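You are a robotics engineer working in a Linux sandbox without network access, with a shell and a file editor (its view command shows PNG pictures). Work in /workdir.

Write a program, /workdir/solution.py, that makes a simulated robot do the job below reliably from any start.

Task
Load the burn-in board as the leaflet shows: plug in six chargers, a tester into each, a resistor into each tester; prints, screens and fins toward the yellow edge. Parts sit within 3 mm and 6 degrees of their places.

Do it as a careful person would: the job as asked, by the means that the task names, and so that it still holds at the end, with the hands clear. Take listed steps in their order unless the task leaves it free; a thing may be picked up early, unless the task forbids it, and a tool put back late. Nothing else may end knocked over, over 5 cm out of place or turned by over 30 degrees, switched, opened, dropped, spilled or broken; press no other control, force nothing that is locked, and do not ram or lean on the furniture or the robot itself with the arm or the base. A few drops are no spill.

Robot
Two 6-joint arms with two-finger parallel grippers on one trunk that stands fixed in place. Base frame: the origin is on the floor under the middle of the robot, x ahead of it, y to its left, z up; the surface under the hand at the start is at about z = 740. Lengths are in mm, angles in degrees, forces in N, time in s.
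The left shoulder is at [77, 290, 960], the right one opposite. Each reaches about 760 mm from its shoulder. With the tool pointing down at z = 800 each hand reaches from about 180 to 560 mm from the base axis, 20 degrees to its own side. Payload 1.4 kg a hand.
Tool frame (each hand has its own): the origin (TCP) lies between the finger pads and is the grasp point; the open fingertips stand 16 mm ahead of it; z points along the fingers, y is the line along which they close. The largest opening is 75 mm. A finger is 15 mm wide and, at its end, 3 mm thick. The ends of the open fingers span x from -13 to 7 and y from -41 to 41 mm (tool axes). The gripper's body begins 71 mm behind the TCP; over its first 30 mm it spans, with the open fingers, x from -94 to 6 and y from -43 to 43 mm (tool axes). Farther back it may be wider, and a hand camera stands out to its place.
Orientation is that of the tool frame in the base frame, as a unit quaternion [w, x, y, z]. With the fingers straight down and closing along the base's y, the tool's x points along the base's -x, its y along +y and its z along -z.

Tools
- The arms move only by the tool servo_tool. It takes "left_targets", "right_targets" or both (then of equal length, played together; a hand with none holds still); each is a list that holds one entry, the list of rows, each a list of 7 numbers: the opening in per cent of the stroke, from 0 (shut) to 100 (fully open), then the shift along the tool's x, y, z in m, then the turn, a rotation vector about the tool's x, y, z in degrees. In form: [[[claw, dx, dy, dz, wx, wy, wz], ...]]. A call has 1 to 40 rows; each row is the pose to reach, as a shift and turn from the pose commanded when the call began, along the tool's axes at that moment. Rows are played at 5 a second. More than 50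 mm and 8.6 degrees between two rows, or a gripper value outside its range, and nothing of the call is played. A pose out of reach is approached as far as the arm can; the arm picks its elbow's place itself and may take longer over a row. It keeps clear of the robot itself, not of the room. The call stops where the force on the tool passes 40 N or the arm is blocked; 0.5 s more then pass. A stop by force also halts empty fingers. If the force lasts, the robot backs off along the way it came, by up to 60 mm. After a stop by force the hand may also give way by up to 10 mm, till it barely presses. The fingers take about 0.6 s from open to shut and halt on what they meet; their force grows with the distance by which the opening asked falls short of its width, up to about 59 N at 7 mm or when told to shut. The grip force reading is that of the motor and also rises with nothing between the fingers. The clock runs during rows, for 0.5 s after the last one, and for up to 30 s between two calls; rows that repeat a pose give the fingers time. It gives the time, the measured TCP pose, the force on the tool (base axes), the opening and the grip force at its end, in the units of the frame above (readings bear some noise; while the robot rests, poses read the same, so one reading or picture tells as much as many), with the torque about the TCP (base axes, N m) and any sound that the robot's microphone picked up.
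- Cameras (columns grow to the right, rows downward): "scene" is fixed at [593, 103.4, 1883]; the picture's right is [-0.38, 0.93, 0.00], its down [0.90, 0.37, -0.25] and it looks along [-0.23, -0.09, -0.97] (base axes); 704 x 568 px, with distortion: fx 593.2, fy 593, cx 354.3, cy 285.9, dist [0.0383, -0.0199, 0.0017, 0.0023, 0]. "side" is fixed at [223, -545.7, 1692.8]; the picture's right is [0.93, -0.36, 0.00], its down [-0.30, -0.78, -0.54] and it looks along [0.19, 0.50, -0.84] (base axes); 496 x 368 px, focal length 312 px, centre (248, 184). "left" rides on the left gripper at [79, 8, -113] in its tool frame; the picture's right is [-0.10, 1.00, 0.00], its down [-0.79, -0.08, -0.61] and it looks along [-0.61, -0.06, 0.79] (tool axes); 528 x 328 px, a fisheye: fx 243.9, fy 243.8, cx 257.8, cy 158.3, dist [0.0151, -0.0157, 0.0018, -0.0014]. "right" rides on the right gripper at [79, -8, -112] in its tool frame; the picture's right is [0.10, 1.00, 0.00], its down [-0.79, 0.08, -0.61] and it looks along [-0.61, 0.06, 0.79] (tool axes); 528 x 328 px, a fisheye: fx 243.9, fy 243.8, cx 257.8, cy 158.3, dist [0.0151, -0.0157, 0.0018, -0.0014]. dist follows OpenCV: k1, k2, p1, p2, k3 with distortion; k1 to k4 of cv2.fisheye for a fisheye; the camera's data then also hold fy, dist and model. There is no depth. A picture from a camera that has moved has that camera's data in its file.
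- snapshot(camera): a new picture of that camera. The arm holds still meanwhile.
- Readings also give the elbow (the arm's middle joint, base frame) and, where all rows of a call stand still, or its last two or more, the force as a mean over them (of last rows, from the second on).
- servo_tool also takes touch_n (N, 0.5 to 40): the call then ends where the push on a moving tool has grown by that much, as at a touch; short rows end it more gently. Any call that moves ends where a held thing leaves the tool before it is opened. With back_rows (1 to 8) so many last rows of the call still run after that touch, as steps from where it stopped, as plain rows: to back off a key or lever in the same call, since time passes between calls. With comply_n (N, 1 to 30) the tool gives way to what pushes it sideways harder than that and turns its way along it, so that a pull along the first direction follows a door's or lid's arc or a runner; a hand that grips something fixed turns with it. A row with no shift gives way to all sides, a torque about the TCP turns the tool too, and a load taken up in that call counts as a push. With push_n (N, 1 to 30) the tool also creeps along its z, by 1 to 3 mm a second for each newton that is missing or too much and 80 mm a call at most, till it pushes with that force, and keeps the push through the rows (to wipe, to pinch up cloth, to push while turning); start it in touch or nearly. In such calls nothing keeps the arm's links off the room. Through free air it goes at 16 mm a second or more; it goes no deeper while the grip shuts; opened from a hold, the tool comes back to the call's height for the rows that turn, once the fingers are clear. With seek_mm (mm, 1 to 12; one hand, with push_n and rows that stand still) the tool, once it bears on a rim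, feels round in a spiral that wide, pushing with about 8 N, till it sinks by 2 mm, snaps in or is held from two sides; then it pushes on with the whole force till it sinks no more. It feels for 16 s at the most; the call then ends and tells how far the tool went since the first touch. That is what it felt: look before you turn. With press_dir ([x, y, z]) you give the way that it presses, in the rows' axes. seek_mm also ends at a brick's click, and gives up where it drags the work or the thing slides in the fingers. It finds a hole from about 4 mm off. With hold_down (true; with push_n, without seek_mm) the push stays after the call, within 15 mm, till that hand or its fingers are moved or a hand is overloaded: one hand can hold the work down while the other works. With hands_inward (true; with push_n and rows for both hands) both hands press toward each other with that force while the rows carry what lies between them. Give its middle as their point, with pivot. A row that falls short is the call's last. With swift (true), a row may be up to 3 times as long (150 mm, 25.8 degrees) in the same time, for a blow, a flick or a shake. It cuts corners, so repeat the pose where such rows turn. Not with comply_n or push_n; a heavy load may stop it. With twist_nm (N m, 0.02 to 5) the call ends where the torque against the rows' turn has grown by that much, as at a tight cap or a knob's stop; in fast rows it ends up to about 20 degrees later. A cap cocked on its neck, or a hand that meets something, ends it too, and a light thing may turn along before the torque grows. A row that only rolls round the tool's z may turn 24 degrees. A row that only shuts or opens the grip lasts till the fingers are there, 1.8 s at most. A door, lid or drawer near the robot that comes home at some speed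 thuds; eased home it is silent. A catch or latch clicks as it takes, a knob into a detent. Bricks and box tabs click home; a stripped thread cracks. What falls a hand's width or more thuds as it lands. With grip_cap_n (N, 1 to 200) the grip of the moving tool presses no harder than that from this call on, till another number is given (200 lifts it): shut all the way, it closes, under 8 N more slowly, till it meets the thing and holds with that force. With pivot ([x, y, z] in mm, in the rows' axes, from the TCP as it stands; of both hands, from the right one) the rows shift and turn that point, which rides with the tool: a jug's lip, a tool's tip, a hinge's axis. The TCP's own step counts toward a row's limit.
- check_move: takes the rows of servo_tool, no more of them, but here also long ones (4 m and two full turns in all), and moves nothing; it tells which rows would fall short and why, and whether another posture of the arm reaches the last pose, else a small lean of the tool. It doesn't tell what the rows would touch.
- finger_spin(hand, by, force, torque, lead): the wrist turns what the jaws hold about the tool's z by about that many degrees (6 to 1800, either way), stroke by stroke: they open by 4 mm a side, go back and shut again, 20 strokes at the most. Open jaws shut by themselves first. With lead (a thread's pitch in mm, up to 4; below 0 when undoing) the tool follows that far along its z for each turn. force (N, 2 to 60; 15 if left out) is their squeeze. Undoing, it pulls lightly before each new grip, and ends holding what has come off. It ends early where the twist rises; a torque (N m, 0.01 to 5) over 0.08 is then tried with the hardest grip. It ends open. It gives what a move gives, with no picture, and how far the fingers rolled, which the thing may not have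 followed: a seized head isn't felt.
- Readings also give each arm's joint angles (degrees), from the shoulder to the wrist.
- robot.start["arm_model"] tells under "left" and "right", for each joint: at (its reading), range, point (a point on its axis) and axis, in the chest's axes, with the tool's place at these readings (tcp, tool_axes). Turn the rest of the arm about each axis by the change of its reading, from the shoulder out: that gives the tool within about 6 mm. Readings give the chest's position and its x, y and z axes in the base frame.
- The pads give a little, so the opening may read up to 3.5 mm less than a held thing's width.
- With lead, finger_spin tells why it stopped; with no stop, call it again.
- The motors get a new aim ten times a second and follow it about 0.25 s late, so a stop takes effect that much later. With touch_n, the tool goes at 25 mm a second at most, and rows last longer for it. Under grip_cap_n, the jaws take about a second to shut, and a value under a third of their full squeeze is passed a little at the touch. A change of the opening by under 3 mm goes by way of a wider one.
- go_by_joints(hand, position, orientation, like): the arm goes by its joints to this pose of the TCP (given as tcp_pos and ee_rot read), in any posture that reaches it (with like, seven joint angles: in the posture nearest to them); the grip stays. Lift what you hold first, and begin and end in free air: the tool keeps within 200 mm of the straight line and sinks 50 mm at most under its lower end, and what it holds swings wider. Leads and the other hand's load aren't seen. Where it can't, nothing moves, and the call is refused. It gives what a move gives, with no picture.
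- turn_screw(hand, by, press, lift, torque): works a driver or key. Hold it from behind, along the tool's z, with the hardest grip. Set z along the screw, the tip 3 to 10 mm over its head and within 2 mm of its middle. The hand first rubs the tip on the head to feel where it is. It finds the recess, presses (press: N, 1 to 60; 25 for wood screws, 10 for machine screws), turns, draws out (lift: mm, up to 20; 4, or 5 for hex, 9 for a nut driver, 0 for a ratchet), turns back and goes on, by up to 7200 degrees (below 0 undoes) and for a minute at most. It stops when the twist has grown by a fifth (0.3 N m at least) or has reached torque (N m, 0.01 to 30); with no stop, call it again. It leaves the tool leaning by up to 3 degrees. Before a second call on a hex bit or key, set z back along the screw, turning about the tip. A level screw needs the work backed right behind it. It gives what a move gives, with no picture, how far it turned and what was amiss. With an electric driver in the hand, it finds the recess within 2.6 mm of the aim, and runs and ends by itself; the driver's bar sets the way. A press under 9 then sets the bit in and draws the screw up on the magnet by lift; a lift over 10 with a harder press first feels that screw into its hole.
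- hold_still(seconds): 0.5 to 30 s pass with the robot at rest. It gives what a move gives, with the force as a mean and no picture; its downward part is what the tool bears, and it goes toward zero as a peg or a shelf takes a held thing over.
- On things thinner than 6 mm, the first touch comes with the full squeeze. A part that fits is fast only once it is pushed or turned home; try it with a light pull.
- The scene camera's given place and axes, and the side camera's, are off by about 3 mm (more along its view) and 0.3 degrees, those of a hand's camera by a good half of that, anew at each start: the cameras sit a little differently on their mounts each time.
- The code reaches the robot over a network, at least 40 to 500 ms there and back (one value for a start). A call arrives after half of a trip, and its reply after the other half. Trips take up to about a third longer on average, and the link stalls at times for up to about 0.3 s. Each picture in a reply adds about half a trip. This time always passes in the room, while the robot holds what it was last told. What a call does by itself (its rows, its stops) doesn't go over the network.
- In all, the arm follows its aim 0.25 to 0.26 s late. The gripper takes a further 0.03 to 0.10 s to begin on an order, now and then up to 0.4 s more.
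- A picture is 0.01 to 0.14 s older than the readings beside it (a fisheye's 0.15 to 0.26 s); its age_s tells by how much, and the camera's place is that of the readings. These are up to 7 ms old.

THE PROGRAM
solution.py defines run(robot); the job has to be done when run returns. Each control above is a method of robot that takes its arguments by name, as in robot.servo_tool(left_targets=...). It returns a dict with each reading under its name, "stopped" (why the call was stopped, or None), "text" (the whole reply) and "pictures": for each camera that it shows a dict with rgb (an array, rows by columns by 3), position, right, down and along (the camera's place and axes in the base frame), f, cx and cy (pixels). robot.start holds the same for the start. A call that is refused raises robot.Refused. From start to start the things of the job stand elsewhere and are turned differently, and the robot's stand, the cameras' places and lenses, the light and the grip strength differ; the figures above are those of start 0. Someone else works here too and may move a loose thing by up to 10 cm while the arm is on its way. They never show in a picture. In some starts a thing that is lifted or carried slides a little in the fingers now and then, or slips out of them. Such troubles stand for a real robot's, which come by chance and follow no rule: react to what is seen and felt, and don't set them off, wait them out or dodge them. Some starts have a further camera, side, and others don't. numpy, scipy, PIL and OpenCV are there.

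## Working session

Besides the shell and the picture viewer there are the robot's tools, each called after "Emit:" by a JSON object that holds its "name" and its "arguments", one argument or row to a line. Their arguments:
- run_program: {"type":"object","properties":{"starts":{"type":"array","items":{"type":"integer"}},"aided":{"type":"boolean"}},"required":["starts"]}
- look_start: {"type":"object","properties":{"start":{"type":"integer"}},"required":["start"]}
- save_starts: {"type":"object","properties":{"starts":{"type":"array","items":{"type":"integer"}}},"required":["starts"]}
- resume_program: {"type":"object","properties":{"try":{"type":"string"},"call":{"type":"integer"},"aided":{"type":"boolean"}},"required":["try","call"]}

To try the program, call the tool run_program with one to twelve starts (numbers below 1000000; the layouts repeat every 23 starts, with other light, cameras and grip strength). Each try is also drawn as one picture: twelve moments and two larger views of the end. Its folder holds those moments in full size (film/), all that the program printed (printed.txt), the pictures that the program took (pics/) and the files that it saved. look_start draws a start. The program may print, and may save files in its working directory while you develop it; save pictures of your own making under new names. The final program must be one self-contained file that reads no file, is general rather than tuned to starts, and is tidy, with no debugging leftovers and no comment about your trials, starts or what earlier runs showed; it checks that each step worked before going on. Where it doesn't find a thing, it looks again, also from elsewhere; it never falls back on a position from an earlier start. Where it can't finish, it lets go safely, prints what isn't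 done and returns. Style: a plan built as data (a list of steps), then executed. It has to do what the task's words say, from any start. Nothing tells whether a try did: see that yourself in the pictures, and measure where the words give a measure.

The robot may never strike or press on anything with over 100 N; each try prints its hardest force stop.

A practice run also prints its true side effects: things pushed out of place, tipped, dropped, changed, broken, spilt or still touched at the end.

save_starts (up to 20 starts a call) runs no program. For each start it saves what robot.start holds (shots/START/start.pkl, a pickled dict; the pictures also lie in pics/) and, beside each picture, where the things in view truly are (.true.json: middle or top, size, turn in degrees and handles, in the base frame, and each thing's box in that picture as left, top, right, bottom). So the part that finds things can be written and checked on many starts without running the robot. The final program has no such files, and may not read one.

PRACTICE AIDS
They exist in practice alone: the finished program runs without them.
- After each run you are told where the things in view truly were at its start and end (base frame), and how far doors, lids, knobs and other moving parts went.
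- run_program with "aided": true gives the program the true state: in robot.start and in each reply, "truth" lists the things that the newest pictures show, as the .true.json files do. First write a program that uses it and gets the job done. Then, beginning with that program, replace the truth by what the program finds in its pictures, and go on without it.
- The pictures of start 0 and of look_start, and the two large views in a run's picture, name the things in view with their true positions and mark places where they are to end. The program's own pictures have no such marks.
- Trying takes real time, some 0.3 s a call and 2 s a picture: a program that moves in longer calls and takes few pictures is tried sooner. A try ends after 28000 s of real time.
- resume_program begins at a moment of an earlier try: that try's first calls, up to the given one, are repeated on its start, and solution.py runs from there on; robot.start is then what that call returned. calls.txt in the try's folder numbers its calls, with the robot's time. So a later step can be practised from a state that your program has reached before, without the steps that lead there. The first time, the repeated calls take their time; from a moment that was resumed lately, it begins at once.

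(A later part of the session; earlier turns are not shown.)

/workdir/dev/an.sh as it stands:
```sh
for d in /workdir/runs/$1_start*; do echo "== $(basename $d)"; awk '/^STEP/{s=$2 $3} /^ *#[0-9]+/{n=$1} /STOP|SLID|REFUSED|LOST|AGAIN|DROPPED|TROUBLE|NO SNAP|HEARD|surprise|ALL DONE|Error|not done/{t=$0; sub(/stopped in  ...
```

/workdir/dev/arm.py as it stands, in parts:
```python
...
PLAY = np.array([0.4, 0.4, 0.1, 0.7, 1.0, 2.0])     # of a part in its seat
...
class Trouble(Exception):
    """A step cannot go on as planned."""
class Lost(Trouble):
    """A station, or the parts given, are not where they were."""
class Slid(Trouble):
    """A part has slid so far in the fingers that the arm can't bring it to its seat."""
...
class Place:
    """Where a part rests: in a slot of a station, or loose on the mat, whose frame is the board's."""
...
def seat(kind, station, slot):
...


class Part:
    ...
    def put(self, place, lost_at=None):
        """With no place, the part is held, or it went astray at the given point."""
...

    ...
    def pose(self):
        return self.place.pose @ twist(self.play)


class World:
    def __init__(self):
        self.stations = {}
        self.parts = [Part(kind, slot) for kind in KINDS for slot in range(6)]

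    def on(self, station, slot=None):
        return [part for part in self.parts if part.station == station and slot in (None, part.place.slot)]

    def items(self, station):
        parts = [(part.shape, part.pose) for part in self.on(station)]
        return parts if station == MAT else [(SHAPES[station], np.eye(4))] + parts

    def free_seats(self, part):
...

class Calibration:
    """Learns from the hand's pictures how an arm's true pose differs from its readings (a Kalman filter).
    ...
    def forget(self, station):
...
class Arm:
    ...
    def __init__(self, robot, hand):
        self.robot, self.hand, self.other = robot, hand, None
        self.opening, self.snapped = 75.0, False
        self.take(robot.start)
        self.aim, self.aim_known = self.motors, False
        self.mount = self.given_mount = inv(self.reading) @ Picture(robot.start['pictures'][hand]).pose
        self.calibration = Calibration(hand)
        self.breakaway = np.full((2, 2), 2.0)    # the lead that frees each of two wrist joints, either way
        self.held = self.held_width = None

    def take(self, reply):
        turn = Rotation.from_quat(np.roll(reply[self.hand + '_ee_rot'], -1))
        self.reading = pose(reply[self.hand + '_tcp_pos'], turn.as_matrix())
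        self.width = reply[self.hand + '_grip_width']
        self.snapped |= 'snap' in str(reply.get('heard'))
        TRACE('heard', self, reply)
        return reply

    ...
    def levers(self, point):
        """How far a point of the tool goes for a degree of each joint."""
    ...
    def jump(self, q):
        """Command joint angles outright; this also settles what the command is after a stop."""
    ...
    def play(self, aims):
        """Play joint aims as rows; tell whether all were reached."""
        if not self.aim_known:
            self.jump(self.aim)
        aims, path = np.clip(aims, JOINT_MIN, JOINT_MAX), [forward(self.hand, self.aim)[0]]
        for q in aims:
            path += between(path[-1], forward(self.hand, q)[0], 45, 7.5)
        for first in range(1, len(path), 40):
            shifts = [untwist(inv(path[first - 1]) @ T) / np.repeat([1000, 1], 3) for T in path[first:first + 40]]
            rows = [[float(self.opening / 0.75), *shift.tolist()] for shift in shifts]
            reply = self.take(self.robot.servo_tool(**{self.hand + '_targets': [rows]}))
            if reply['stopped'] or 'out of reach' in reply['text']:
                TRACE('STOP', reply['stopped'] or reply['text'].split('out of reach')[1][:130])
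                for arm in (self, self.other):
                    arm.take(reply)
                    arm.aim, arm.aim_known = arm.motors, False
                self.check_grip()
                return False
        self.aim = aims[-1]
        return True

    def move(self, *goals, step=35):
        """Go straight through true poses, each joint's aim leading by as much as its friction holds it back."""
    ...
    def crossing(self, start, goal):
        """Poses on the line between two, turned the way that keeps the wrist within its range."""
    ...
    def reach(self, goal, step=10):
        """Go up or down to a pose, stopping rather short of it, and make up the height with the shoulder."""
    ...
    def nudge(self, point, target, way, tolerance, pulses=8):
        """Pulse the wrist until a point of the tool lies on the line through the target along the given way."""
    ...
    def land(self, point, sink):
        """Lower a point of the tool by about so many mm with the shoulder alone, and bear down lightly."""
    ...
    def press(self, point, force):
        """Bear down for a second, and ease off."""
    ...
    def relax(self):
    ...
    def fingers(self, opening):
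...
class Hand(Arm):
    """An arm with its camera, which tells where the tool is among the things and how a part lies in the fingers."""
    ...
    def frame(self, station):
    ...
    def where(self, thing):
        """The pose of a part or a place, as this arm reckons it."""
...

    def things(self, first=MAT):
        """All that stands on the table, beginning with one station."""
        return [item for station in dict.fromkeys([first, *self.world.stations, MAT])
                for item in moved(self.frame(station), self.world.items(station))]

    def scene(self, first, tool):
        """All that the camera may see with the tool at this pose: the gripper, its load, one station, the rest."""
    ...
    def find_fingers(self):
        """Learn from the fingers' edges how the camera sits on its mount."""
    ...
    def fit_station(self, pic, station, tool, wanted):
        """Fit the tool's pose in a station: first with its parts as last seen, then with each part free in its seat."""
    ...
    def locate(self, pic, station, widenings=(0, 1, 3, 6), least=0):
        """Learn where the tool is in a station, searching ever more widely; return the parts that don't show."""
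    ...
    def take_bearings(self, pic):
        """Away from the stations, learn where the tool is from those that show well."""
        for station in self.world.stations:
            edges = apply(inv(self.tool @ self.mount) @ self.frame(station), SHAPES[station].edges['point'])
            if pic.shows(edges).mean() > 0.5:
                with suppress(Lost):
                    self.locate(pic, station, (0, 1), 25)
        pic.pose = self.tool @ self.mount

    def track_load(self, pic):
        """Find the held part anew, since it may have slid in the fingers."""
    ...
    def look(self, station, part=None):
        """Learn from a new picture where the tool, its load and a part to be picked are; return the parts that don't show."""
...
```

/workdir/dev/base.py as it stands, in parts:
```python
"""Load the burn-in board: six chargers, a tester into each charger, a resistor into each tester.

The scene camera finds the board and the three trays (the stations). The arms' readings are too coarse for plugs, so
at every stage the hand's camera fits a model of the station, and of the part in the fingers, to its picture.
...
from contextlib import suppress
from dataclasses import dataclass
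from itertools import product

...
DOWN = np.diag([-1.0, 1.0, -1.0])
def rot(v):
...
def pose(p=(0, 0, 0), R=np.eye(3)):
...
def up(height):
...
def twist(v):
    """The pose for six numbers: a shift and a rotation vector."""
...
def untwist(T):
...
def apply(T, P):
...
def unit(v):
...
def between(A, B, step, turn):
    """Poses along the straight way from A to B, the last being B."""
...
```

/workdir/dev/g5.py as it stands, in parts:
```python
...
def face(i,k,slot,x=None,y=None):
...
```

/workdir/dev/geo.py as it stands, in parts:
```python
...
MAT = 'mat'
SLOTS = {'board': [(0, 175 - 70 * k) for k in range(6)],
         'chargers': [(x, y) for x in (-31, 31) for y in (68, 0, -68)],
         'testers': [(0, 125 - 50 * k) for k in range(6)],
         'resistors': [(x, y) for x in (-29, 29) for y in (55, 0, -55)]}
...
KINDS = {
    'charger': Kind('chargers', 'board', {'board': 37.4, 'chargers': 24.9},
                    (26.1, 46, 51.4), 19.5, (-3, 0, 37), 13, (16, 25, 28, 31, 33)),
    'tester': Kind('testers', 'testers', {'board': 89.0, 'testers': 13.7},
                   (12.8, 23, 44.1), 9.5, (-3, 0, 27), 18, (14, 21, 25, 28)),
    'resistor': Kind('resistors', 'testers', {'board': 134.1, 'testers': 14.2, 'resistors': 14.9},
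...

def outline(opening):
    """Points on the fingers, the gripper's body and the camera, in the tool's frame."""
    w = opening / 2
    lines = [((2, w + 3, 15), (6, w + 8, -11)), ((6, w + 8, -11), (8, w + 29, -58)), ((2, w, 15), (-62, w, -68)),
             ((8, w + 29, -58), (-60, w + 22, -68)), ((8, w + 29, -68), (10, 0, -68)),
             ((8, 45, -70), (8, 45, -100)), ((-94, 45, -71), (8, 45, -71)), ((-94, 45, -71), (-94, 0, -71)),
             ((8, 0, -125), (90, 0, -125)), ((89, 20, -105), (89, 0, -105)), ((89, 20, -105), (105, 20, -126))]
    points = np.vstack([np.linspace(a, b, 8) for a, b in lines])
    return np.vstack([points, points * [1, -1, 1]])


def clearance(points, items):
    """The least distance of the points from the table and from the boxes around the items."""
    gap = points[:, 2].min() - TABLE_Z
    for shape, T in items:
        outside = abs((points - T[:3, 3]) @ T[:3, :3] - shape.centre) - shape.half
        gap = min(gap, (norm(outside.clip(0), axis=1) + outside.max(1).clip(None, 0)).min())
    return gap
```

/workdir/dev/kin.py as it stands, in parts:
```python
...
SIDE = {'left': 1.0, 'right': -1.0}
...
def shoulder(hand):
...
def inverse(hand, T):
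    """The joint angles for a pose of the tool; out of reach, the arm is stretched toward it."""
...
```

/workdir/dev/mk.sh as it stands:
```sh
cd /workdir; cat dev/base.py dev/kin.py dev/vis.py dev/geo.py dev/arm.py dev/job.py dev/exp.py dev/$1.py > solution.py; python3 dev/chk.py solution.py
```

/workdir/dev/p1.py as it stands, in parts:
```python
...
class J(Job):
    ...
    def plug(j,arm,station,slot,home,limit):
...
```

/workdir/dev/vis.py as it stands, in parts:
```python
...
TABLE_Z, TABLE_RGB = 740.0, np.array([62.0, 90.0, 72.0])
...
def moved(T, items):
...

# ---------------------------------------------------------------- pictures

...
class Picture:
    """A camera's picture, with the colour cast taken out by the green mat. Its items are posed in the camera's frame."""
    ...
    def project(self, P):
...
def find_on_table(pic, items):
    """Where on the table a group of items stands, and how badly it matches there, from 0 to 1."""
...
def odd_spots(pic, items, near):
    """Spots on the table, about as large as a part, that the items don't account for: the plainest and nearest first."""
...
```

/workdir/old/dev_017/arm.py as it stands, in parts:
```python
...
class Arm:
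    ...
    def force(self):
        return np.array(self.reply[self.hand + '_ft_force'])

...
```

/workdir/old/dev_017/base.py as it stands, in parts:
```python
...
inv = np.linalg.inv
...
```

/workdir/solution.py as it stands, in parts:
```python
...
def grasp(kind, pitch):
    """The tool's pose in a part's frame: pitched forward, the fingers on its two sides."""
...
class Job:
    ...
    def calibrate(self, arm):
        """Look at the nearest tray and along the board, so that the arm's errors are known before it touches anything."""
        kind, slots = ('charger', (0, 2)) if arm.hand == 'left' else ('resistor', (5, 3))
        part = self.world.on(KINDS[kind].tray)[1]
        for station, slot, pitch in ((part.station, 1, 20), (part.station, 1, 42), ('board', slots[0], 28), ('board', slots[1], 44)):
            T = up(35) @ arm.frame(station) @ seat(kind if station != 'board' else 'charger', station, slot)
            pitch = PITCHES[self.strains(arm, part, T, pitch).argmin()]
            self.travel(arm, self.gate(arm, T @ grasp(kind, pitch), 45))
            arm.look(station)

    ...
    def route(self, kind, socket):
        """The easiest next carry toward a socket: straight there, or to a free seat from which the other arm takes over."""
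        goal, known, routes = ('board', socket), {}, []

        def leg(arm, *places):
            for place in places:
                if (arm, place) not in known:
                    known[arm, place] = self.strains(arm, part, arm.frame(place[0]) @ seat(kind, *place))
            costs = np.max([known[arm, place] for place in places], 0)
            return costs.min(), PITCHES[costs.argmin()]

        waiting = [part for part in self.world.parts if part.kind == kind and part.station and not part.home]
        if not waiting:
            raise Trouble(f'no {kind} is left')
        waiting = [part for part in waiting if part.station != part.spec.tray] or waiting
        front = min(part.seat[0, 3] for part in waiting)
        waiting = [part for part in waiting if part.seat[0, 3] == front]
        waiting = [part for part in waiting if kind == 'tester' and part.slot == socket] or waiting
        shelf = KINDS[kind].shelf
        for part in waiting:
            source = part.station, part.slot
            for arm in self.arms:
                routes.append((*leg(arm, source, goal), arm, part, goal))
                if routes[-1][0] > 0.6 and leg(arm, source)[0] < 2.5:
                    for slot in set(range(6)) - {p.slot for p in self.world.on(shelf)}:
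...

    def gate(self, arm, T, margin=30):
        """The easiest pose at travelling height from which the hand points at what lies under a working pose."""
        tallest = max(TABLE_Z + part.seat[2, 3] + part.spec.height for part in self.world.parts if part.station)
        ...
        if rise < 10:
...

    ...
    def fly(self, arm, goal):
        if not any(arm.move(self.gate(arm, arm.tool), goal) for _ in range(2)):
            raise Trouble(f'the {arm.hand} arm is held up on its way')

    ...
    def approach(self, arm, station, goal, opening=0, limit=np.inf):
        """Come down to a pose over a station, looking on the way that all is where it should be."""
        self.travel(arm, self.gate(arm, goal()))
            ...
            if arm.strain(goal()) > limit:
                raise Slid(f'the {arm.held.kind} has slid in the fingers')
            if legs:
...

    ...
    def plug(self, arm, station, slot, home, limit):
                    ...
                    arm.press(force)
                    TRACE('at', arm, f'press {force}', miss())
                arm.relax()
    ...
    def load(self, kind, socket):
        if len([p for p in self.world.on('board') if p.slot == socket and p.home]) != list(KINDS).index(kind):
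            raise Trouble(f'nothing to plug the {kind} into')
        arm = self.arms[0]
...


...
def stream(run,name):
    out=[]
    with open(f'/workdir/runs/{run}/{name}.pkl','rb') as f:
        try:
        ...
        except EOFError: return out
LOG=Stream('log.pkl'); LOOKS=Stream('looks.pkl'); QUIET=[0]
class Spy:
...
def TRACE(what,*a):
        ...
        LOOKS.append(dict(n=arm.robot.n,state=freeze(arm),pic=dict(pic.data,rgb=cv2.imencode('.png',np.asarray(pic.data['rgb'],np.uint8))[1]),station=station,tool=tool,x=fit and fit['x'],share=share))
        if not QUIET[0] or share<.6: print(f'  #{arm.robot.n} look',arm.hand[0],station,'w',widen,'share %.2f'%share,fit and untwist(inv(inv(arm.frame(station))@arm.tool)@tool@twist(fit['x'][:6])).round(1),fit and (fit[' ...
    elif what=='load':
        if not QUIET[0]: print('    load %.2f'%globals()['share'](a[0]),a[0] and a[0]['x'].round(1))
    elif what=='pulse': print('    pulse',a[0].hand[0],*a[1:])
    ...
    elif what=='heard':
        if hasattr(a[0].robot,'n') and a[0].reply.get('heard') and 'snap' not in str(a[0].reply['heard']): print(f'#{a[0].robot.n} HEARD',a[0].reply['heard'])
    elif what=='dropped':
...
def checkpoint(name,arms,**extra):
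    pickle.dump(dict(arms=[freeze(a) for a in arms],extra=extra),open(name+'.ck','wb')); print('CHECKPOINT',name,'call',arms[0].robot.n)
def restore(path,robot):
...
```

```bash
cd /workdir && cat > dev/job.py <<'E'


# ---------------------------------------------------------------- choosing grasps and ways

PITCHES = np.arange(18, 64, 3)


@dataclass
class Carry:
    """One arm takes a part, with the tool at a pose in the part's frame, and brings it to a place."""

    cost: float
    arm: Hand
    part: Part
    grasp: np.ndarray
    place: Place


def easiest(carries):
    return min(carries, key=lambda carry: carry.cost)


def pitched(pitch, turn=0):
    """The tool's orientation: pointing down, then pitched forward, then turned about the vertical."""
    return rot(turn * Z) @ rot(-pitch * Y) @ DOWN


def opening_for(part, grasp):
    return abs(grasp[:3, 1]).round() @ part.spec.size + part.spec.room


def awkwardness(arm, tool, opening, obstacles):
    """How awkward a pose of the tool is, for the arm's joints or for want of room: 0 is easy, over 1 is too much."""
    strain = arm.strain(tool)
    if strain > 3:
        return strain
    points = outline(opening)
    body, tips = apply(tool, points[points[:, 2] < -30]), apply(tool, points[points[:, 2] >= -30])
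    room = min(clearance(body, obstacles), body[:, 2].min() - TABLE_Z)
    return max(strain, arm.strain(up(40) @ tool), 1.1 - room / 15, (2 - clearance(tips, obstacles)) / 3)


def grasp_costs(arm, part, place, grasps):
    """How awkward it is to handle a part at a place with each of these grasps."""
    T, obstacles = arm.where(place), arm.things(but=part)
    return np.array([awkwardness(arm, tool, opening_for(part, grasp), obstacles) + 2 * tool[2, 1] ** 2
                     if tool[2, 2] < -0.4 and abs(tool[2, 1]) < 0.65 else np.inf for grasp, tool in zip(grasps, T @ grasps)])


def route(arms, parts, goal):
    """The easiest carry of a seated part toward a socket: straight there, or to a seat where the other arm takes over."""
    grasps, carries = np.array([pose(parts[0].spec.hold, pitched(pitch)) for pitch in PITCHES]), []
    shelves = [place for place in arms[0].world.free_seats(parts[0]) if place.station == parts[0].spec.shelf]

    def leg(arm, part, source, place):
        costs = np.maximum(*[grasp_costs(arm, part, end, grasps) for end in (source, place)]) + ((PITCHES - 30) / 40) ** 2
        return Carry(costs.min(), arm, part, grasps[costs.argmin()], place)

    for part, arm in product(parts, arms):
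        carries.append(leg(arm, part, part.place, goal))
        for shelf in shelves if carries[-1].cost > 0.6 else ():
            carry = leg(arm, part, part.place, shelf)
            cost = max(carry.cost, leg(arm.other, part, shelf, goal).cost)
            carries.append(replace(carry, cost=max(cost + 0.1, 0.6 + 0.1 * cost)))
    return easiest(carries)


def places_on_mat(arm, part):
    """A part on each of its faces and turned every way, at a clear spot before each arm and one between them."""
    obstacles, places = arm.things(but=part), []
    for liked in ([370, -270, TABLE_Z], [320, 0, TABLE_Z], [370, 270, TABLE_Z]):
        shift = max(product(range(-60, 41, 20), range(-150, 151, 30), [0]),
                    key=lambda shift: min(clearance(np.add([liked], shift), obstacles), 100) - 0.3 * norm(shift))
        places += [Place(MAT, inv(arm.frame(MAT)) @ pose(np.add(liked, shift), rot(turn * Z)) @ T)
                   for T in part.stances for turn in range(0, 360, 30)]
    return places


def regrasp(arms, part):
    """The first of the easiest carries that bring a loose part into a seat, if need be by way of its other faces."""
    grasps = np.array([pose(part.middle, pitched(pitch, turn)) @ up(part.spec.size[0] / 2 - 18.5)
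                       for turn in range(0, 360, 90) for pitch in range(-180, 180, 5)])
    places = [part.place] + arms[0].world.free_seats(part) + places_on_mat(arms[0], part)
    costs = np.array([np.concatenate([grasp_costs(arm, part, place, grasps) for arm in arms]) for place in places])
    first, others = np.split(costs + 3 * costs ** 4, [1])
    to_go = np.array([np.inf if place.station == MAT else 0 for place in places[1:]])
    for _ in range(5):
        onward = (others + to_go[:, None]).min(0) + 1.5
        to_go = np.minimum(to_go, (others + onward).min(1))
    hold = (first + onward).argmin()
    place = 1 + (others[:, hold] + to_go).argmin()
    TRACE('regrasp', (first + onward).min().round(2), costs[[0, place], hold])
    return Carry(costs[[0, place], hold].max(), arms[hold // len(grasps)], part, grasps[hold % len(grasps)], places[place])


def gate(arm, T, margin=30):
    """The easiest pose at travelling height from which the hand points at what lies under a working pose."""
    points, obstacles, gates = outline(round(arm.width)), arm.things(), []
    tallest = max(apply(where, shape.corners)[:, 2].max() for shape, where in obstacles)
    rise = tallest + margin + (arm.held.spec.hold[2] + arm.held.spec.plug if arm.held else 25) - T[2, 3]
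    if rise < 10:
        return up(max(rise, 0)) @ T
    across = unit(np.cross(Z, T[:3, 3] - shoulder(arm.hand)))
    axis = T[:3, 1] if T[:3, 1] @ across > 0.55 else across
    for lean, swing in product(range(-56, 41, 8), (0, -20, 20)):
        R = rot(swing * Z) @ rot(lean * axis) @ T[:3, :3]
        if R[2, 2] < -0.45:
            G = pose(T[:3, 3] - 30 * Z + R[:, 2] * (rise + 30) / R[2, 2], R)
            room = clearance(np.vstack([apply(way, points) for way in between(T, G, 25, 90)]), obstacles)
            steep = np.cross(axis, R[:, 2])[2] > -0.1
            cost = arm.strain(G) + max(1 - room / 15, 0) + max(3.4 - G[0, 3] / 100, 0) + 0.7 * steep
            gates.append((cost + (lean / 70) ** 2 + (swing / 40) ** 2, G))
    return min(gates, key=lambda found: found[0])[1]


def vantage(arm, spot, turn):
    """An easy pose from which the camera sees a spot from near by, and from one side."""
    out, obstacles = spot - shoulder(arm.hand), arm.things()
    turn += np.degrees(np.arctan2(out[1], out[0]))
    tools = [(height / 200 + (pitch / 60) ** 2, pose(spot + height * Z, pitched(pitch, turn)) @ up(-30))
             for height in range(45, 170, 20) for pitch in range(0, 61, 10)]
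    return min(tools, key=lambda found: found[0] + awkwardness(arm, up(-15) @ found[1], 75, obstacles) ** 2)[1]


# ---------------------------------------------------------------- handling

def rest(arm):
    return pose([310, 450 * SIDE[arm.hand], 980], pitched(15))


def fly(arm, goal):
    if not any(arm.move(*arm.crossing(gate(arm, arm.tool), goal)) for _ in range(2)):
        raise Trouble(f'the {arm.hand} arm is held up on its way')


def park(arm):
    if norm((arm.tool - rest(arm))[:3, 3]) > 70:
        fly(arm, rest(arm))


def travel(arm, goal):
    park(arm.other)
    fly(arm, goal)


def approach(arm, station, goal, opening=0, part=None, limit=np.inf):
    """Come down to a pose over a station, looking on the way that all is where it should be."""
    travel(arm, gate(arm, goal()))
    arm.opening = opening
    for legs in range(len(between(arm.tool, goal(), 130, 90)), -1, -1):
        missing = arm.look(station, part)
        if missing:
            raise Lost(*missing)
        if arm.strain(goal()) > limit:
            raise Slid(f'the {arm.held.kind} has slid in the fingers')
        if legs:
            arm.move(arm.tool @ twist(untwist(inv(arm.tool) @ goal()) / legs))


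def way_out(arm, part, tool):
    """The shift, up along the fingers' faces, that takes the tool's fingertips clear of a part between them."""
    rise = apply(arm.where(part), part.shape.corners)[:, 2].max() + 25 - tool[2, 3]
    way = Z - tool[2, 1] * tool[:3, 1]
    return way * max(rise, 42) / way[2]


def pick(arm, part, grasp):
    station, opening, tcp = part.station, opening_for(part, grasp), np.zeros(3)

    def goal():
        return arm.where(part) @ grasp

    def above():
        return pose(way_out(arm, part, goal())) @ goal()

    approach(arm, station, above, opening, part)
    TRACE('at', arm, 'above', above)
    if norm((arm.tool - above())[:2, 3]) > 7 or abs(untwist(arm.tool @ inv(above()))[3:]).max() > 3:
        arm.move(above())
        arm.look(station, part)
    arm.nudge(tcp, goal()[:3, 3], way_out(arm, part, goal()), 3.5)
    arm.reach(goal(), step=12)
    if part in arm.look(station, part) or norm((arm.tool - goal())[:3, 3]) > 9:
        TRACE('at', arm, 'down', goal)
        raise Lost(part)
    TRACE('at', arm, 'down', goal)
    arm.nudge(tcp, goal()[:3, 3], Z, 1.2)
    arm.fingers(0)
    if not 0.62 < arm.width / (opening - part.spec.room) < 1.12:
        TRACE('width', arm.width)
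        raise Lost(part)
    arm.look(station, part)
    TRACE('at', arm, 'shut', goal)
    arm.grip = arm.load = inv(arm.tool) @ arm.where(part)
    arm.held, arm.held_width = part, arm.width
    part.put(None)
    TRACE('picked', arm)
    arm.reach(up(part.spec.plug + 25) @ arm.tool)


def release(arm, place):
    part, arm.held = arm.held, None
    part.put(place)
    arm.fingers(arm.held_width + part.spec.room - 1.5)
    arm.reach(pose(way_out(arm, part, arm.tool)) @ arm.tool, step=12)


def lay(arm, place, limit=np.inf):
    """Set the held part down on the mat."""
    part = arm.held

    def goal():
        return arm.where(place) @ inv(arm.load)

    def miss():
        return apply(inv(arm.frame(MAT)) @ arm.tool @ arm.load, part.middle) - apply(place.pose, part.middle)

    approach(arm, MAT, lambda: up(35) @ goal(), limit=limit)
    arm.reach(up(2) @ goal())
    TRACE('at', arm, 'over', goal)
    arm.land(apply(arm.load, part.middle), miss()[2] + 5)
    TRACE('at', arm, 'laid', goal)
    release(arm, Place(MAT, pose(miss() * [1, 1, 0]) @ place.pose))
    if arm.look(MAT, part):
        raise Lost(part)


class Plugging:
    """Brings the held part's plug into a seat: lightly, or pressed home."""

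    OFFSETS = (0, 0, 0.8, -0.8, 0, 1.5, -1.5, 2.3, -2.3, 0)

    def __init__(self, arm, place, home):
        self.arm, self.part, self.place, self.home = arm, arm.held, place, home

    def mouth(self):
        below = sorted(self.arm.world.on(self.place.station, self.place.slot), key=lambda part: part.pose[2, 3])
        return self.arm.where(below[-1]) @ up(below[-1].spec.size[2]) if below else self.arm.where(self.place)

    def tip(self):
        return apply(self.arm.load, self.part.tip)

    def way(self):
        """The way that the plug goes when the shoulder alone lifts it by a mm."""
        way = self.arm.levers(self.tip())[:, 1]
        return way / way[2]

    def hover(self):
        return pose(4 * self.way()) @ self.mouth() @ pose(-self.part.tip) @ inv(self.arm.load)

    def miss(self):
        return untwist(inv(self.mouth()) @ self.arm.tool @ self.arm.load @ pose(self.part.tip))

    def aim(self, offset):
        """Hold the plug just over the mouth, offset in the direction that the camera judges least well."""
        arm = self.arm
        for _ in range(5):
            miss = self.miss()
            if not 1.2 < miss[2] < 8.5 or norm(miss[:2]) > 8 or abs(miss[3:]).max() > 2.5:
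                if miss[2] < 14:
                    arm.reach(up(18 - miss[2]) @ arm.tool)
                    arm.move(up(16) @ self.hover())
                arm.reach(self.hover(), step=5)
            aside = offset * np.cross(arm.tool[:3, 1], Z)
            arm.nudge(self.tip(), self.mouth()[:3, 3] + aside, self.way(), 0.45)
            arm.look(self.place.station)
            gap = apply(arm.tool, self.tip()) - self.mouth()[:3, 3] - aside
            TRACE('at', arm, 'hover', np.r_[(gap - self.way() * gap[2])[:2], self.miss()[2:]])
            if norm(gap - self.way() * gap[2]) < 0.7 and abs(self.miss()[3:]).max() < 3:
                break

    def enter(self):
        """Lower the plug, press it if it has found the mouth, and tell whether it is in."""
        arm, spec = self.arm, self.part.spec
        arm.land(arm.load[:3, 3], max(self.miss()[2], 0) + 2)
        arm.look(self.place.station)
        miss = self.miss()
        TRACE('at', arm, 'landed', miss)
        if miss[2] > (-1.5 if norm(miss[:2]) < 2 else -4.5):
            return False
        for force in spec.forces if self.home else (8,):
            if arm.snapped or force > 21 and self.miss()[2] > -3:
                break
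            arm.press(arm.load[:3, 3], force)
            TRACE('at', arm, f'press {force}', self.miss())
        arm.relax()
        arm.look(self.place.station)
        TRACE('at', arm, 'seated', self.miss() - np.r_[self.part.tip, 0, 0, 0])
        return arm.snapped or self.miss()[2] < (0.8 - spec.plug if self.home else -3.5)

    def let_go(self):
        """Set the part straight and release it; one that has not snapped in may stand proud of its seat."""
        arm, part, place = self.arm, self.part, self.place
        if self.home:
            arm.nudge(apply(arm.load, 17 * Z), apply(arm.where(place), 17 * Z), Z, 1.8, pulses=2)
        proud = (inv(arm.where(place)) @ arm.tool @ arm.load)[2, 3]
        release(arm, place)
        part.home = self.home
        if not arm.snapped:
            part.play[2], part.spread = proud, PLAY + [0, 0, 10, 0, 0, 0]
        if part in arm.look(place.station):
            raise Lost(part)
        if not arm.snapped:
            if part.play[2] > 1.5:
                part.place = replace(place, pose=place.pose @ up(part.play[2]))
            part.play[2], part.spread = 0, PLAY
        TRACE('play', part.play, part.place.pose[2, 3].round(1), 'snapped' if arm.snapped else 'NO SNAP' * self.home)

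    def run(self, limit=np.inf):
        approach(self.arm, self.place.station, lambda: up(20) @ self.hover(), limit=limit)
        self.arm.snapped = False
        for offset in self.OFFSETS:
            self.aim(offset)
            if self.enter():
                return self.let_go()
            TRACE('AGAIN')
            self.arm.reach(up(18 - self.miss()[2]) @ self.arm.tool)
        raise Trouble(f'the {self.part.kind} does not enter')


# ---------------------------------------------------------------- the job

class Job:
    def __init__(self, robot):
        self.robot, self.world = robot, World()
        self.arms = left, right = [Hand(robot, hand, self.world) for hand in SIDE]
        left.other, right.other = right, left

    def overview(self):
        return Picture(self.robot.snapshot(camera='scene')['pictures']['scene'])

    def survey(self, names):
        pic = self.overview()
        for name in names:
            self.world.stations[name], cost = find_on_table(pic, self.world.items(name))
            TRACE('found', name, untwist(self.world.stations[name])[[0, 1, 5]], cost)
            for arm in self.arms:
                arm.calibration.forget(name)

    def prepare(self):
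        for arm in self.arms:
            arm.jump(inverse(arm.hand, rest(arm)))
            arm.find_fingers()
        self.survey(SLOTS)

    def calibrate(self, hand, kind, sockets):
        """Look at the nearest tray and along the board, so that the arm's errors are known before it touches anything."""
        arm, spec = self.arms[list(SIDE).index(hand)], KINDS[kind]
        part, grasps = self.world.on(spec.tray)[1], np.array([pose(spec.hold + 35 * Z, pitched(p)) for p in PITCHES])
        for place, liked in zip([part.place] * 2 + [seat('charger', 'board', k) for k in sockets], (20, 42, 28, 44)):
            costs = grasp_costs(arm, part, place, grasps) + ((PITCHES - liked) / 40) ** 2
            travel(arm, gate(arm, arm.where(place) @ grasps[costs.argmin()], 45))
            arm.look(place.station)

    def find_again(self, arm):
        TRACE('LOST')
        if not arm.held and arm.opening == 0:
            arm.fingers(arm.width + 14)
        arm.reach(up(45) @ arm.tool, step=12)
        park(arm)
        self.survey([name for name in SLOTS if name != 'board'])

    def next_carry(self, kind, socket):
        waiting = [part for part in self.world.parts if part.kind == kind and part.station in SLOTS and not part.home]
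        if not waiting:
            raise Trouble(f'no {kind} is left')
        waiting = [part for part in waiting if part.station != part.spec.tray] or waiting
        front = min(part.place.pose[0, 3] for part in waiting)
        waiting = [part for part in waiting if part.place.pose[0, 3] == front]
        waiting = [part for part in waiting if kind == 'tester' and part.place.slot == socket] or waiting
        return route(self.arms, waiting, seat(kind, 'board', socket))

    def load(self, kind, socket):
        if sum(part.home for part in self.world.on('board', socket)) != list(KINDS).index(kind):
            raise Trouble(f'nothing to plug the {kind} into')
        for attempt in range(8):
            carry = self.next_carry(kind, socket)
            TRACE('route', carry)
            pick(carry.arm, carry.part, carry.grasp)
            Plugging(carry.arm, carry.place, (carry.place.station, carry.place.slot) == ('board', socket)).run(max(1, carry.cost + 0.3))
            if carry.part.home:
                return


PLAN = ([('charger', socket) for socket in (5, 4, 3, 2, 1, 0)] + [('tester', socket) for socket in range(6)]
        + [('resistor', socket) for socket in range(6)])
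E
python3 - <<'E'
p='/workdir/dev/base.py'; s=open(p).read()
s=s.replace("from dataclasses import dataclass\n","from dataclasses import dataclass, replace\nfrom functools import cache\n"); open(p,'w').write(s)
p='/workdir/dev/geo.py'; s=open(p).read()
s=s.replace("def outline(","@cache\ndef outline(").replace("""from the table and from the boxes around the items.\"\"\"
    gap = points[:, 2].min() - TABLE_Z
""","""from the boxes around the items.\"\"\"
    gap = np.inf
"""); open(p,'w').write(s)
p='/workdir/dev/arm.py'; s=open(p).read()
s=s.replace("""    def items(self, station):
        parts = [(part.shape, part.pose) for part in self.on(station)]""","""    def items(self, station, but=None):
        parts = [(part.shape, part.pose) for part in self.on(station) if part is not but]""")
s=s.replace("def things(self, first=MAT):","def things(self, first=MAT, but=None):").replace("self.world.items(station))]","self.world.items(station, but))]")
s=s.replace("""        return self.place.pose @ twist(self.play)
""","""        return self.place.pose @ twist(self.play)

    @property
    def stances(self):
        \"\"\"The poses in which it rests on level ground, with its middle over the origin: on any side but its plug.\"\"\"
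        hull = ConvexHull(self.shape.corners - self.middle).equations
        faces = [hull[(hull[:, :3] @ side / -hull[:, 3]).argmax()] for side in (X, -X, Y, -Y, Z)]
        return [pose(-face[3] * Z, Rotation.align_vectors(-Z, face[:3])[0].as_matrix()) @ pose(-self.middle) for face in faces]
""")
s=s.replace("""        pic.pose = self.tool @ self.mount

""","""
    def view(self):
        \"\"\"A new picture, posed as this arm reckons, and all that should show in it.\"\"\"
        pic = self.picture()
        self.take_bearings(pic)
        pic.pose = self.tool @ self.mount
        return pic, self.scene(MAT, self.tool)

""")
open(p,'w').write(s)
E
cat > dev/exp.py <<'E'

import copy, time, pickle
np.set_printoptions(suppress=True,linewidth=220,precision=2)
class Stream:
    def __init__(s,name): s.name=name
    def append(s,x):
        with open(s.name,'ab') as f: pickle.dump(x,f)
def stream(run,name):
    out=[]
    with open(f'/workdir/runs/{run}/{name}.pkl','rb') as f:
        try:
            while 1: out.append(pickle.load(f))
        except EOFError: return out
LOG=Stream('log.pkl'); LOOKS=Stream('looks.pkl'); VIEWS=Stream('views.pkl'); DEV=dict(on=False,edges=None,drop=None,rows=None)
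class Spy:
    def __init__(s, robot): s.r=robot; s.start=robot.start; s.Refused=robot.Refused; s.n=0; s.truth=None
    def __getattr__(s, name):
        def f(**kw):
            slip=False
            if name=='servo_tool' and DEV['rows'] is not None:
                (key,(rows,)),=kw.items(); k=DEV['rows']; DEV['rows']-=len(rows)
                if DEV['rows']<0:
                    DEV['rows']=None; slip=True; rows=(rows+rows[-1:]*4)[:k+3]
                    kw={key:[[r if i<k else [DEV['open']]+r[1:] for i,r in enumerate(rows)]]}
            r=getattr(s.r,name)(**kw); s.n+=1; s.truth=r.get('truth',s.truth)
            if slip:
                r=s.r.servo_tool(**{key:[[[DEV['open']]+[0]*6]*2]}); s.n+=1
                r=dict(r,stopped='the held thing left the tool (test)'); r[key.replace('targets','grip_width')]=0
            LOG.append((s.n,name,kw,{k:v for k,v in r.items() if k!='pictures'})); return r
        return f
def freeze(a):
    d={k:v for k,v in a.__dict__.items() if k not in('robot','world','calibration','held','other')}
    return copy.deepcopy(dict(d=d,cal=a.calibration.__dict__,held=a.world.parts.index(a.held) if a.held else None,stations=a.world.stations,
        parts=[{k:(v.__dict__ if k=='place' and v else v) for k,v in p.__dict__.items() if k not in('spec','shape')} for p in a.world.parts]))
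def thaw(s,robot=None,world=None):
    a=Hand.__new__(Hand); s=copy.deepcopy(s); a.__dict__.update(s['d']); a.robot=robot
    a.calibration=Calibration(a.hand); a.calibration.__dict__.update(s['cal'])
    a.world=world or World(); a.world.stations=s['stations']
    for p,d in zip(a.world.parts,s['parts']):
        p.__dict__.update(d)
        if 'seat' in d: p.place=p.station and Place(p.station,p.__dict__.pop('seat'),p.slot)
        elif p.place: p.place=Place(**p.place)
    if 'width' not in s['d']: a.width=a.held_width=a.reply[a.hand+'_grip_width']
    a.held=None if s['held'] is None else a.world.parts[s['held']]
    return a
def packed(pic): return dict(pic.data,rgb=cv2.imencode('.png',np.asarray(pic.data['rgb'],np.uint8))[1])
def picture(l):
    d=l['pic']; return Picture(d if np.ndim(d['rgb'])==3 else dict(d,rgb=cv2.imdecode(d['rgb'],1)))
def stance(T):
    k=abs(T[2,:3]).argmax(); name=[['F','B'],['S','S'],['H','U']][k][int(T[2,k]>0)]; v=-T[:3,2] if k<2 else -T[:3,0]
    return f'{name} tilt {np.degrees(np.arccos(min(abs(T[2,k]),1))):.0f} yaw {np.degrees(np.arctan2(v[1],v[0])):.0f} at {apply(T,[0,0,17]).round(1)}'
def TRACE(what,*a):
    if what=='picture': a[0].data=a[1]; return
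    if what=='edges': DEV['edges']=a; return
    if what=='heard': a[0].reply={k:v for k,v in a[1].items() if k not in('pictures','truth')}
    if not DEV['on']: return
    if what=='look':
        arm,pic,station,tool,fit,widen=a
        LOOKS.append(dict(n=arm.robot.n,state=freeze(arm),pic=packed(pic),station=station,tool=tool,x=fit.x,share=fit.share))
        print(f'  #{arm.robot.n} look',arm.hand[0],station,'w',widen,'share %.2f/%d'%(fit.share,fit.count.sum()),untwist(inv(inv(arm.frame(station))@arm.tool)@tool@twist(fit.x[:6])).round(1),(fit.good/np.maximum(fit.count,1)).round(1))
    elif what=='loose':
        arm,pic,part,fit,T=a
        LOOKS.append(dict(n=arm.robot.n,state=freeze(arm),pic=packed(pic),station=MAT,part=arm.world.parts.index(part),T=T,share=fit.share))
        print(f'  #{arm.robot.n} loose %.2f/%d'%(fit.share,fit.count.sum()),stance(T))
    elif what=='load': print('    load %.2f'%a[0].share,a[0].x.round(1))
    elif what=='at':
        arm,name,v=a
        if callable(v): v=np.r_[(arm.tool-v())[:3,3],untwist(arm.tool@inv(v()))[3:]]
        print(f'#{arm.robot.n}',name,np.round(v,1),'F',np.array(arm.reply[arm.hand+'_ft_force']),'w',arm.width,arm.reply.get('heard',''))
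    elif what=='route':
        c=a[0]; print('route %.2f'%c.cost,c.arm.hand,'z',c.grasp[:3,2],'y',c.grasp[:3,1].round(),c.part.station,c.part.place and c.part.place.slot,'->',c.place.station,c.place.slot,stance(c.arm.where(c.place)) if c.place.station==MAT else '')
    elif what=='step': checkpoint('s%d'%a[0].robot.n,a[0]); print('STEP',*a[1:])
    elif what=='heard':
        if a[1].get('heard') and 'snap' not in str(a[1]['heard']): print(f'#{a[0].robot.n} HEARD',a[1]['heard'])
    elif what=='picked':
        if DEV['drop'] is not None: DEV.update(rows=DEV['drop'],drop=None,open=(a[0].width+7)/.75)
    elif what=='dropped':
        job,arm=a; print('DROPPED',arm.hand,arm.tool[:3,3]); checkpoint('d%d'%arm.robot.n,job)
    else: print(what,*a)
def checkpoint(name,job):
    extra={k:v for k,v in job.__dict__.items() if k not in('robot','arms','world')}
    pickle.dump(dict(arms=[freeze(a) for a in job.arms],extra=dict(job=extra)),open(name+'.ck','wb')); print('CHECKPOINT',name)
def restore(path,robot):
    d=pickle.load(open('/workdir/runs/'+path+'.ck','rb')); w=World(); arms=[thaw(s,robot,w) for s in d['arms']]
    job=Job.__new__(Job); job.robot,job.world,job.arms=robot,w,arms; arms[0].other,arms[1].other=arms[::-1]
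    job.__dict__.update(d['extra'].get('job',{}))
    return job
def run(robot):
    DEV['on']=True
    try: main(Spy(robot))
    finally: print(' '*2500)
E
cat > dev/d1.py <<'E'
def main(robot):
    job=Job(robot); job.prepare()
    job.calibrate('right','resistor',(5,3)); job.calibrate('left','charger',(0,2))
    rng=np.random.default_rng(int(abs(robot.start['left_tcp_pos'][0])*10))
    for kind,socket in [('charger',1),('tester',int(rng.integers(6))),('resistor',4),('charger',1),('resistor',4),('tester',int(rng.integers(6)))]:
      try:
        c=job.next_carry(kind,socket); TRACE('route',c); arm=c.arm
        DEV['drop']=int(rng.integers(3,26))
        try:
            pick(arm,c.part,c.grasp); Plugging(arm,c.place,False).run()
        except Dropped:
            c.part.put(None,apply(arm.tool@arm.load,c.part.middle)); arm.held=None; arm.opening=DEV['open']*.75; TRACE('dropped',job,arm)
        else: DEV['rows']=None; continue
        arm.reach(up(30)@arm.tool); arm.opening=75
        park(arm); pic=job.overview(); truth=robot.truth
        items=[i for s,T in job.world.stations.items() for i in moved(inv(pic.pose)@T,job.world.items(s))]
        odd_spots(pic,items,c.part.lost_at)
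        rec=dict(kind=kind,part=job.world.parts.index(c.part),scene=packed(pic),truth=truth,lost_at=c.part.lost_at,views=[],state=freeze(arm))
        known=[apply(arm.where(p),[0,0,17]) for p in job.world.parts if p.station]+DEV.setdefault('gone',[])
        things=truth['things'] if isinstance(truth,dict) else truth
        new=[t for t in things if kind in t['name'] and norm(np.array(known)-t['centre'],axis=1).min()>14]
        print('TRUE',[(t['centre'],t['yaw'],t['tilt']) for t in new])
        spot=c.part.lost_at*[1,1,0]+760*Z
        arm=min(job.arms,key=lambda a:norm(spot-shoulder(a.hand))); arm.opening=75
        def view():
            v=arm.view(); rec['views'].append(dict(pic=packed(v[0]),state=freeze(arm),truth=robot.truth,n=robot.n)); return v
        travel(arm,gate(arm,vantage(arm,spot,0),70))
        spots=odd_spots(*view(),spot)
        things=robot.truth['things'] if isinstance(robot.truth,dict) else robot.truth
        new=new or [t for t in things if kind in t['name'] and norm(np.array(known)-t['centre'],axis=1).min()>14]
        rec['new']=new
        if new and new[0]['centre'][2]>700:
            spot=np.array(new[0]['centre'],float); DEV['gone'].append(spot); spot=np.r_[spot[:2],760]
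            travel(arm,gate(arm,vantage(arm,spot,-25)))
            for turn in (-25,25):
                arm.move(vantage(arm,spot,turn)); view()
        VIEWS.append(rec)
      except Trouble as t:
        print('TROUBLE',repr(t)); DEV['rows']=None
        if arm.held: break
        job.find_again(arm)
    print('ALL DONE')
E
cat > dev/lib.py <<'E'
import os
_d=os.path.dirname(__file__)
for _f in ['base.py','kin.py','vis.py','geo.py','arm.py','job.py','exp.py']: exec(compile(open(os.path.join(_d,_f)).read(),_f,'exec'))
def draw(pic,r,z=3,crop=None,flip=True):
    im=cv2.resize((255*(pic.rgb[...,::-1].clip(0,255)/255.)**.7).astype(np.uint8),None,fx=z,fy=z,interpolation=cv2.INTER_CUBIC)
    for P,miss,worth in r or ():
        for u,m,w in zip(pic.project(P),miss,worth):
            cv2.circle(im,tuple((16*((u+.5)*z-.5)).round().astype(int)),12+2*z,(0,255,0) if w>0 and abs(m)<.4 else (0,255,255) if w>0 and abs(m)<.8 else (0,0,255),-1,cv2.LINE_AA,4)
    if crop is not None:
        c=np.array(crop,int)*z+600; im=cv2.copyMakeBorder(im,600,600,600,600,0)[c[1]:c[3],c[0]:c[2]]
    return im[::-1,::-1].copy() if flip else im.copy()
def sheet(ims,n,name='tmp/a.png'):
    ims=list(ims)
    while len(ims)%n: ims.append(ims[0]*0)
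    cv2.imwrite(name,np.vstack([np.hstack(ims[i:i+n]) for i in range(0,len(ims),n)]))
E
cat > dev/r1.py <<'E'
from lib import *
import sys
K=stream(sys.argv[1],'looks'); t=time.time(); out=[]
for l in K[:60:2]+K[150:200:2]:
    a=thaw(l['state']); pic=picture(l); st=l['station']
    f=a.fit_station(pic,st,l['tool'],np.arange(1+len(a.world.on(st)))+(2 if a.held else 1))
    a.locate(pic,st); d=untwist(inv(l['tool']@twist(l['x'][:6]))@inv(a.frame(st))@a.tool)
    if a.held: a.track_load(pic)
    out.append(np.r_[f.share-l['share'],f.x[:6]-l['x'][:6],d,np.sqrt(np.diag(f.cov))[:6]])
out=np.array(out); print(np.median(abs(out),0)); print(abs(out).max(0),time.time()-t)
E
python3 dev/r1.py 017_start13; sh dev/mk.sh d1
```

```text
[0.   0.   0.   0.   0.   0.   0.   0.03 0.01 0.02 0.01 0.03 0.   0.23 0.2  0.23 0.11 0.15 0.06]
[0.   0.01 0.01 0.01 0.   0.   0.   1.26 0.7  0.39 0.14 0.27 0.04 1.86 2.09 1.16 0.42 0.41 0.17] 28.971468210220337
```

Emit:
{"name": "run_program", "arguments": {
  "starts": [1,4],
  "aided": true
}}

```text
start 1: the program ran to its end; ended at 330 s after 190 calls; force stops 0; side effects: none; picture: runs/018_start1/film.png
truly, at the start (base frame, mm): new charger middle [365.0, 359.0, 780.0], turned -51.0 degrees; usb tester middle [483.0, 20.0, 771.0], turned -98.0 degrees; load resistor middle [467.0, -324.0, 771.0], turned -119.0 degrees; new charger middle [408.0, 306.0, 780.0], turned -51.0 degrees; usb tester middle [476.0, -29.0, 771.0], turned -98.0 degrees; load resistor middle [440.0, -372.0, 771.0], turned -119.0 degrees; new charger middle [450.0, 253.0, 780.0], turned -51.0 degrees; usb tester middle [469.0, -79.0, 771.0], turned -98.0 degrees; load resistor middle [413.0, -420.0, 771.0], turned -119.0 degrees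; new charger middle [413.0, 398.0, 780.0], turned -51.0 degrees; usb tester middle [462.0, -128.0, 771.0], turned -98.0 degrees; load resistor middle [518.0, -353.0, 771.0], turned -119.0 degrees; new charger middle [456.0, 345.0, 780.0], turned -51.0 degrees; usb tester middle [455.0, -178.0, 771.0], turned -98.0 degrees; load resistor middle [491.0, -401.0, 771.0], turned -119.0 degrees; new charger middle [498.0, 292.0, 780.0], turned -51.0 degrees
truly, at the end (base frame, mm): new charger middle [364.0, 359.0, 780.0], turned -51.0 degrees; usb tester middle [477.0, 144.0, 766.0], turned -88.0 degrees; load resistor middle [504.0, -198.0, 766.0], turned -104.0 degrees; new charger middle [504.0, 215.0, 753.0], turned 120.0 degrees; usb tester middle [475.0, -29.0, 771.0], turned -98.0 degrees; load resistor middle [523.0, -101.0, 753.0], turned 177.0 degrees; new charger middle [450.0, 253.0, 780.0], turned -51.0 degrees; usb tester middle [469.0, -79.0, 771.0], turned -98.0 degrees; load resistor middle [413.0, -420.0, 771.0], turned -119.0 degrees; new charger middle [413.0, 398.0, 780.0], turned -51.0 degrees; usb tester middle [462.0, -128.0, 771.0], turned -98.0 degrees; load resistor middle [518.0, -353.0, 771.0], turned -119.0 degrees; new charger middle [456.0, 345.0, 780.0], turned -51.0 degrees; usb tester middle [455.0, -178.0, 771.0], turned -98.0 degrees; load resistor middle [491.0, -400.0, 771.0], turned -119.0 degrees; new charger middle [498.0, 292.0, 780.0], turned -51.0 degrees

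start 4: the program ran to its end; ended at 288 s after 181 calls; force stops 0; side effects: none; picture: runs/018_start4/film.png
truly, at the start (base frame, mm): new charger middle [615.0, 374.0, 780.0], turned -127.0 degrees; usb tester middle [475.0, 86.0, 771.0], turned -96.0 degrees; load resistor middle [401.0, -313.0, 771.0], turned -95.0 degrees; new charger middle [574.0, 320.0, 780.0], turned -127.0 degrees; usb tester middle [469.0, 36.0, 771.0], turned -96.0 degrees; load resistor middle [396.0, -368.0, 771.0], turned -95.0 degrees; new charger middle [534.0, 265.0, 780.0], turned -127.0 degrees; usb tester middle [464.0, -14.0, 771.0], turned -96.0 degrees; load resistor middle [390.0, -423.0, 771.0], turned -95.0 degrees; new charger middle [665.0, 337.0, 780.0], turned -127.0 degrees; usb tester middle [458.0, -63.0, 771.0], turned -96.0 degrees; load resistor middle [458.0, -319.0, 771.0], turned -95.0 degrees; new charger middle [624.0, 282.0, 780.0], turned -127.0 degrees; usb tester middle [453.0, -113.0, 771.0], turned -96.0 degrees; load resistor middle [453.0, -373.0, 771.0], turned -95.0 degrees; new charger middle [583.0, 228.0, 780.0], turned -127.0 degrees
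truly, at the end (base frame, mm): new charger middle [614.0, 374.0, 780.0], turned -127.0 degrees; usb tester middle [475.0, 86.0, 771.0], turned -96.0 degrees; load resistor middle [425.0, -316.0, 761.0], turned -95.0 degrees; new charger middle [540.0, 341.0, 761.0], turned -127.0 degrees; usb tester middle [469.0, 36.0, 771.0], turned -96.0 degrees; load resistor middle [395.0, -368.0, 771.0], turned -95.0 degrees; new charger middle [534.0, 265.0, 780.0], turned -127.0 degrees; usb tester middle [343.0, 8.0, 747.0], turned -101.0 degrees; load resistor middle [390.0, -423.0, 771.0], turned -96.0 degrees; new charger middle [665.0, 337.0, 780.0], turned -127.0 degrees; usb tester middle [450.0, -60.0, 780.0], turned -96.0 degrees; load resistor middle [458.0, -318.0, 771.0], turned -95.0 degrees; new charger middle [624.0, 282.0, 780.0], turned -127.0 degrees; usb tester middle [452.0, -113.0, 771.0], turned -96.0 degrees; load resistor middle [453.0, -373.0, 771.0], turned -95.0 degrees; new charger middle [583.0, 228.0, 780.0], turned -127.0 degrees
```

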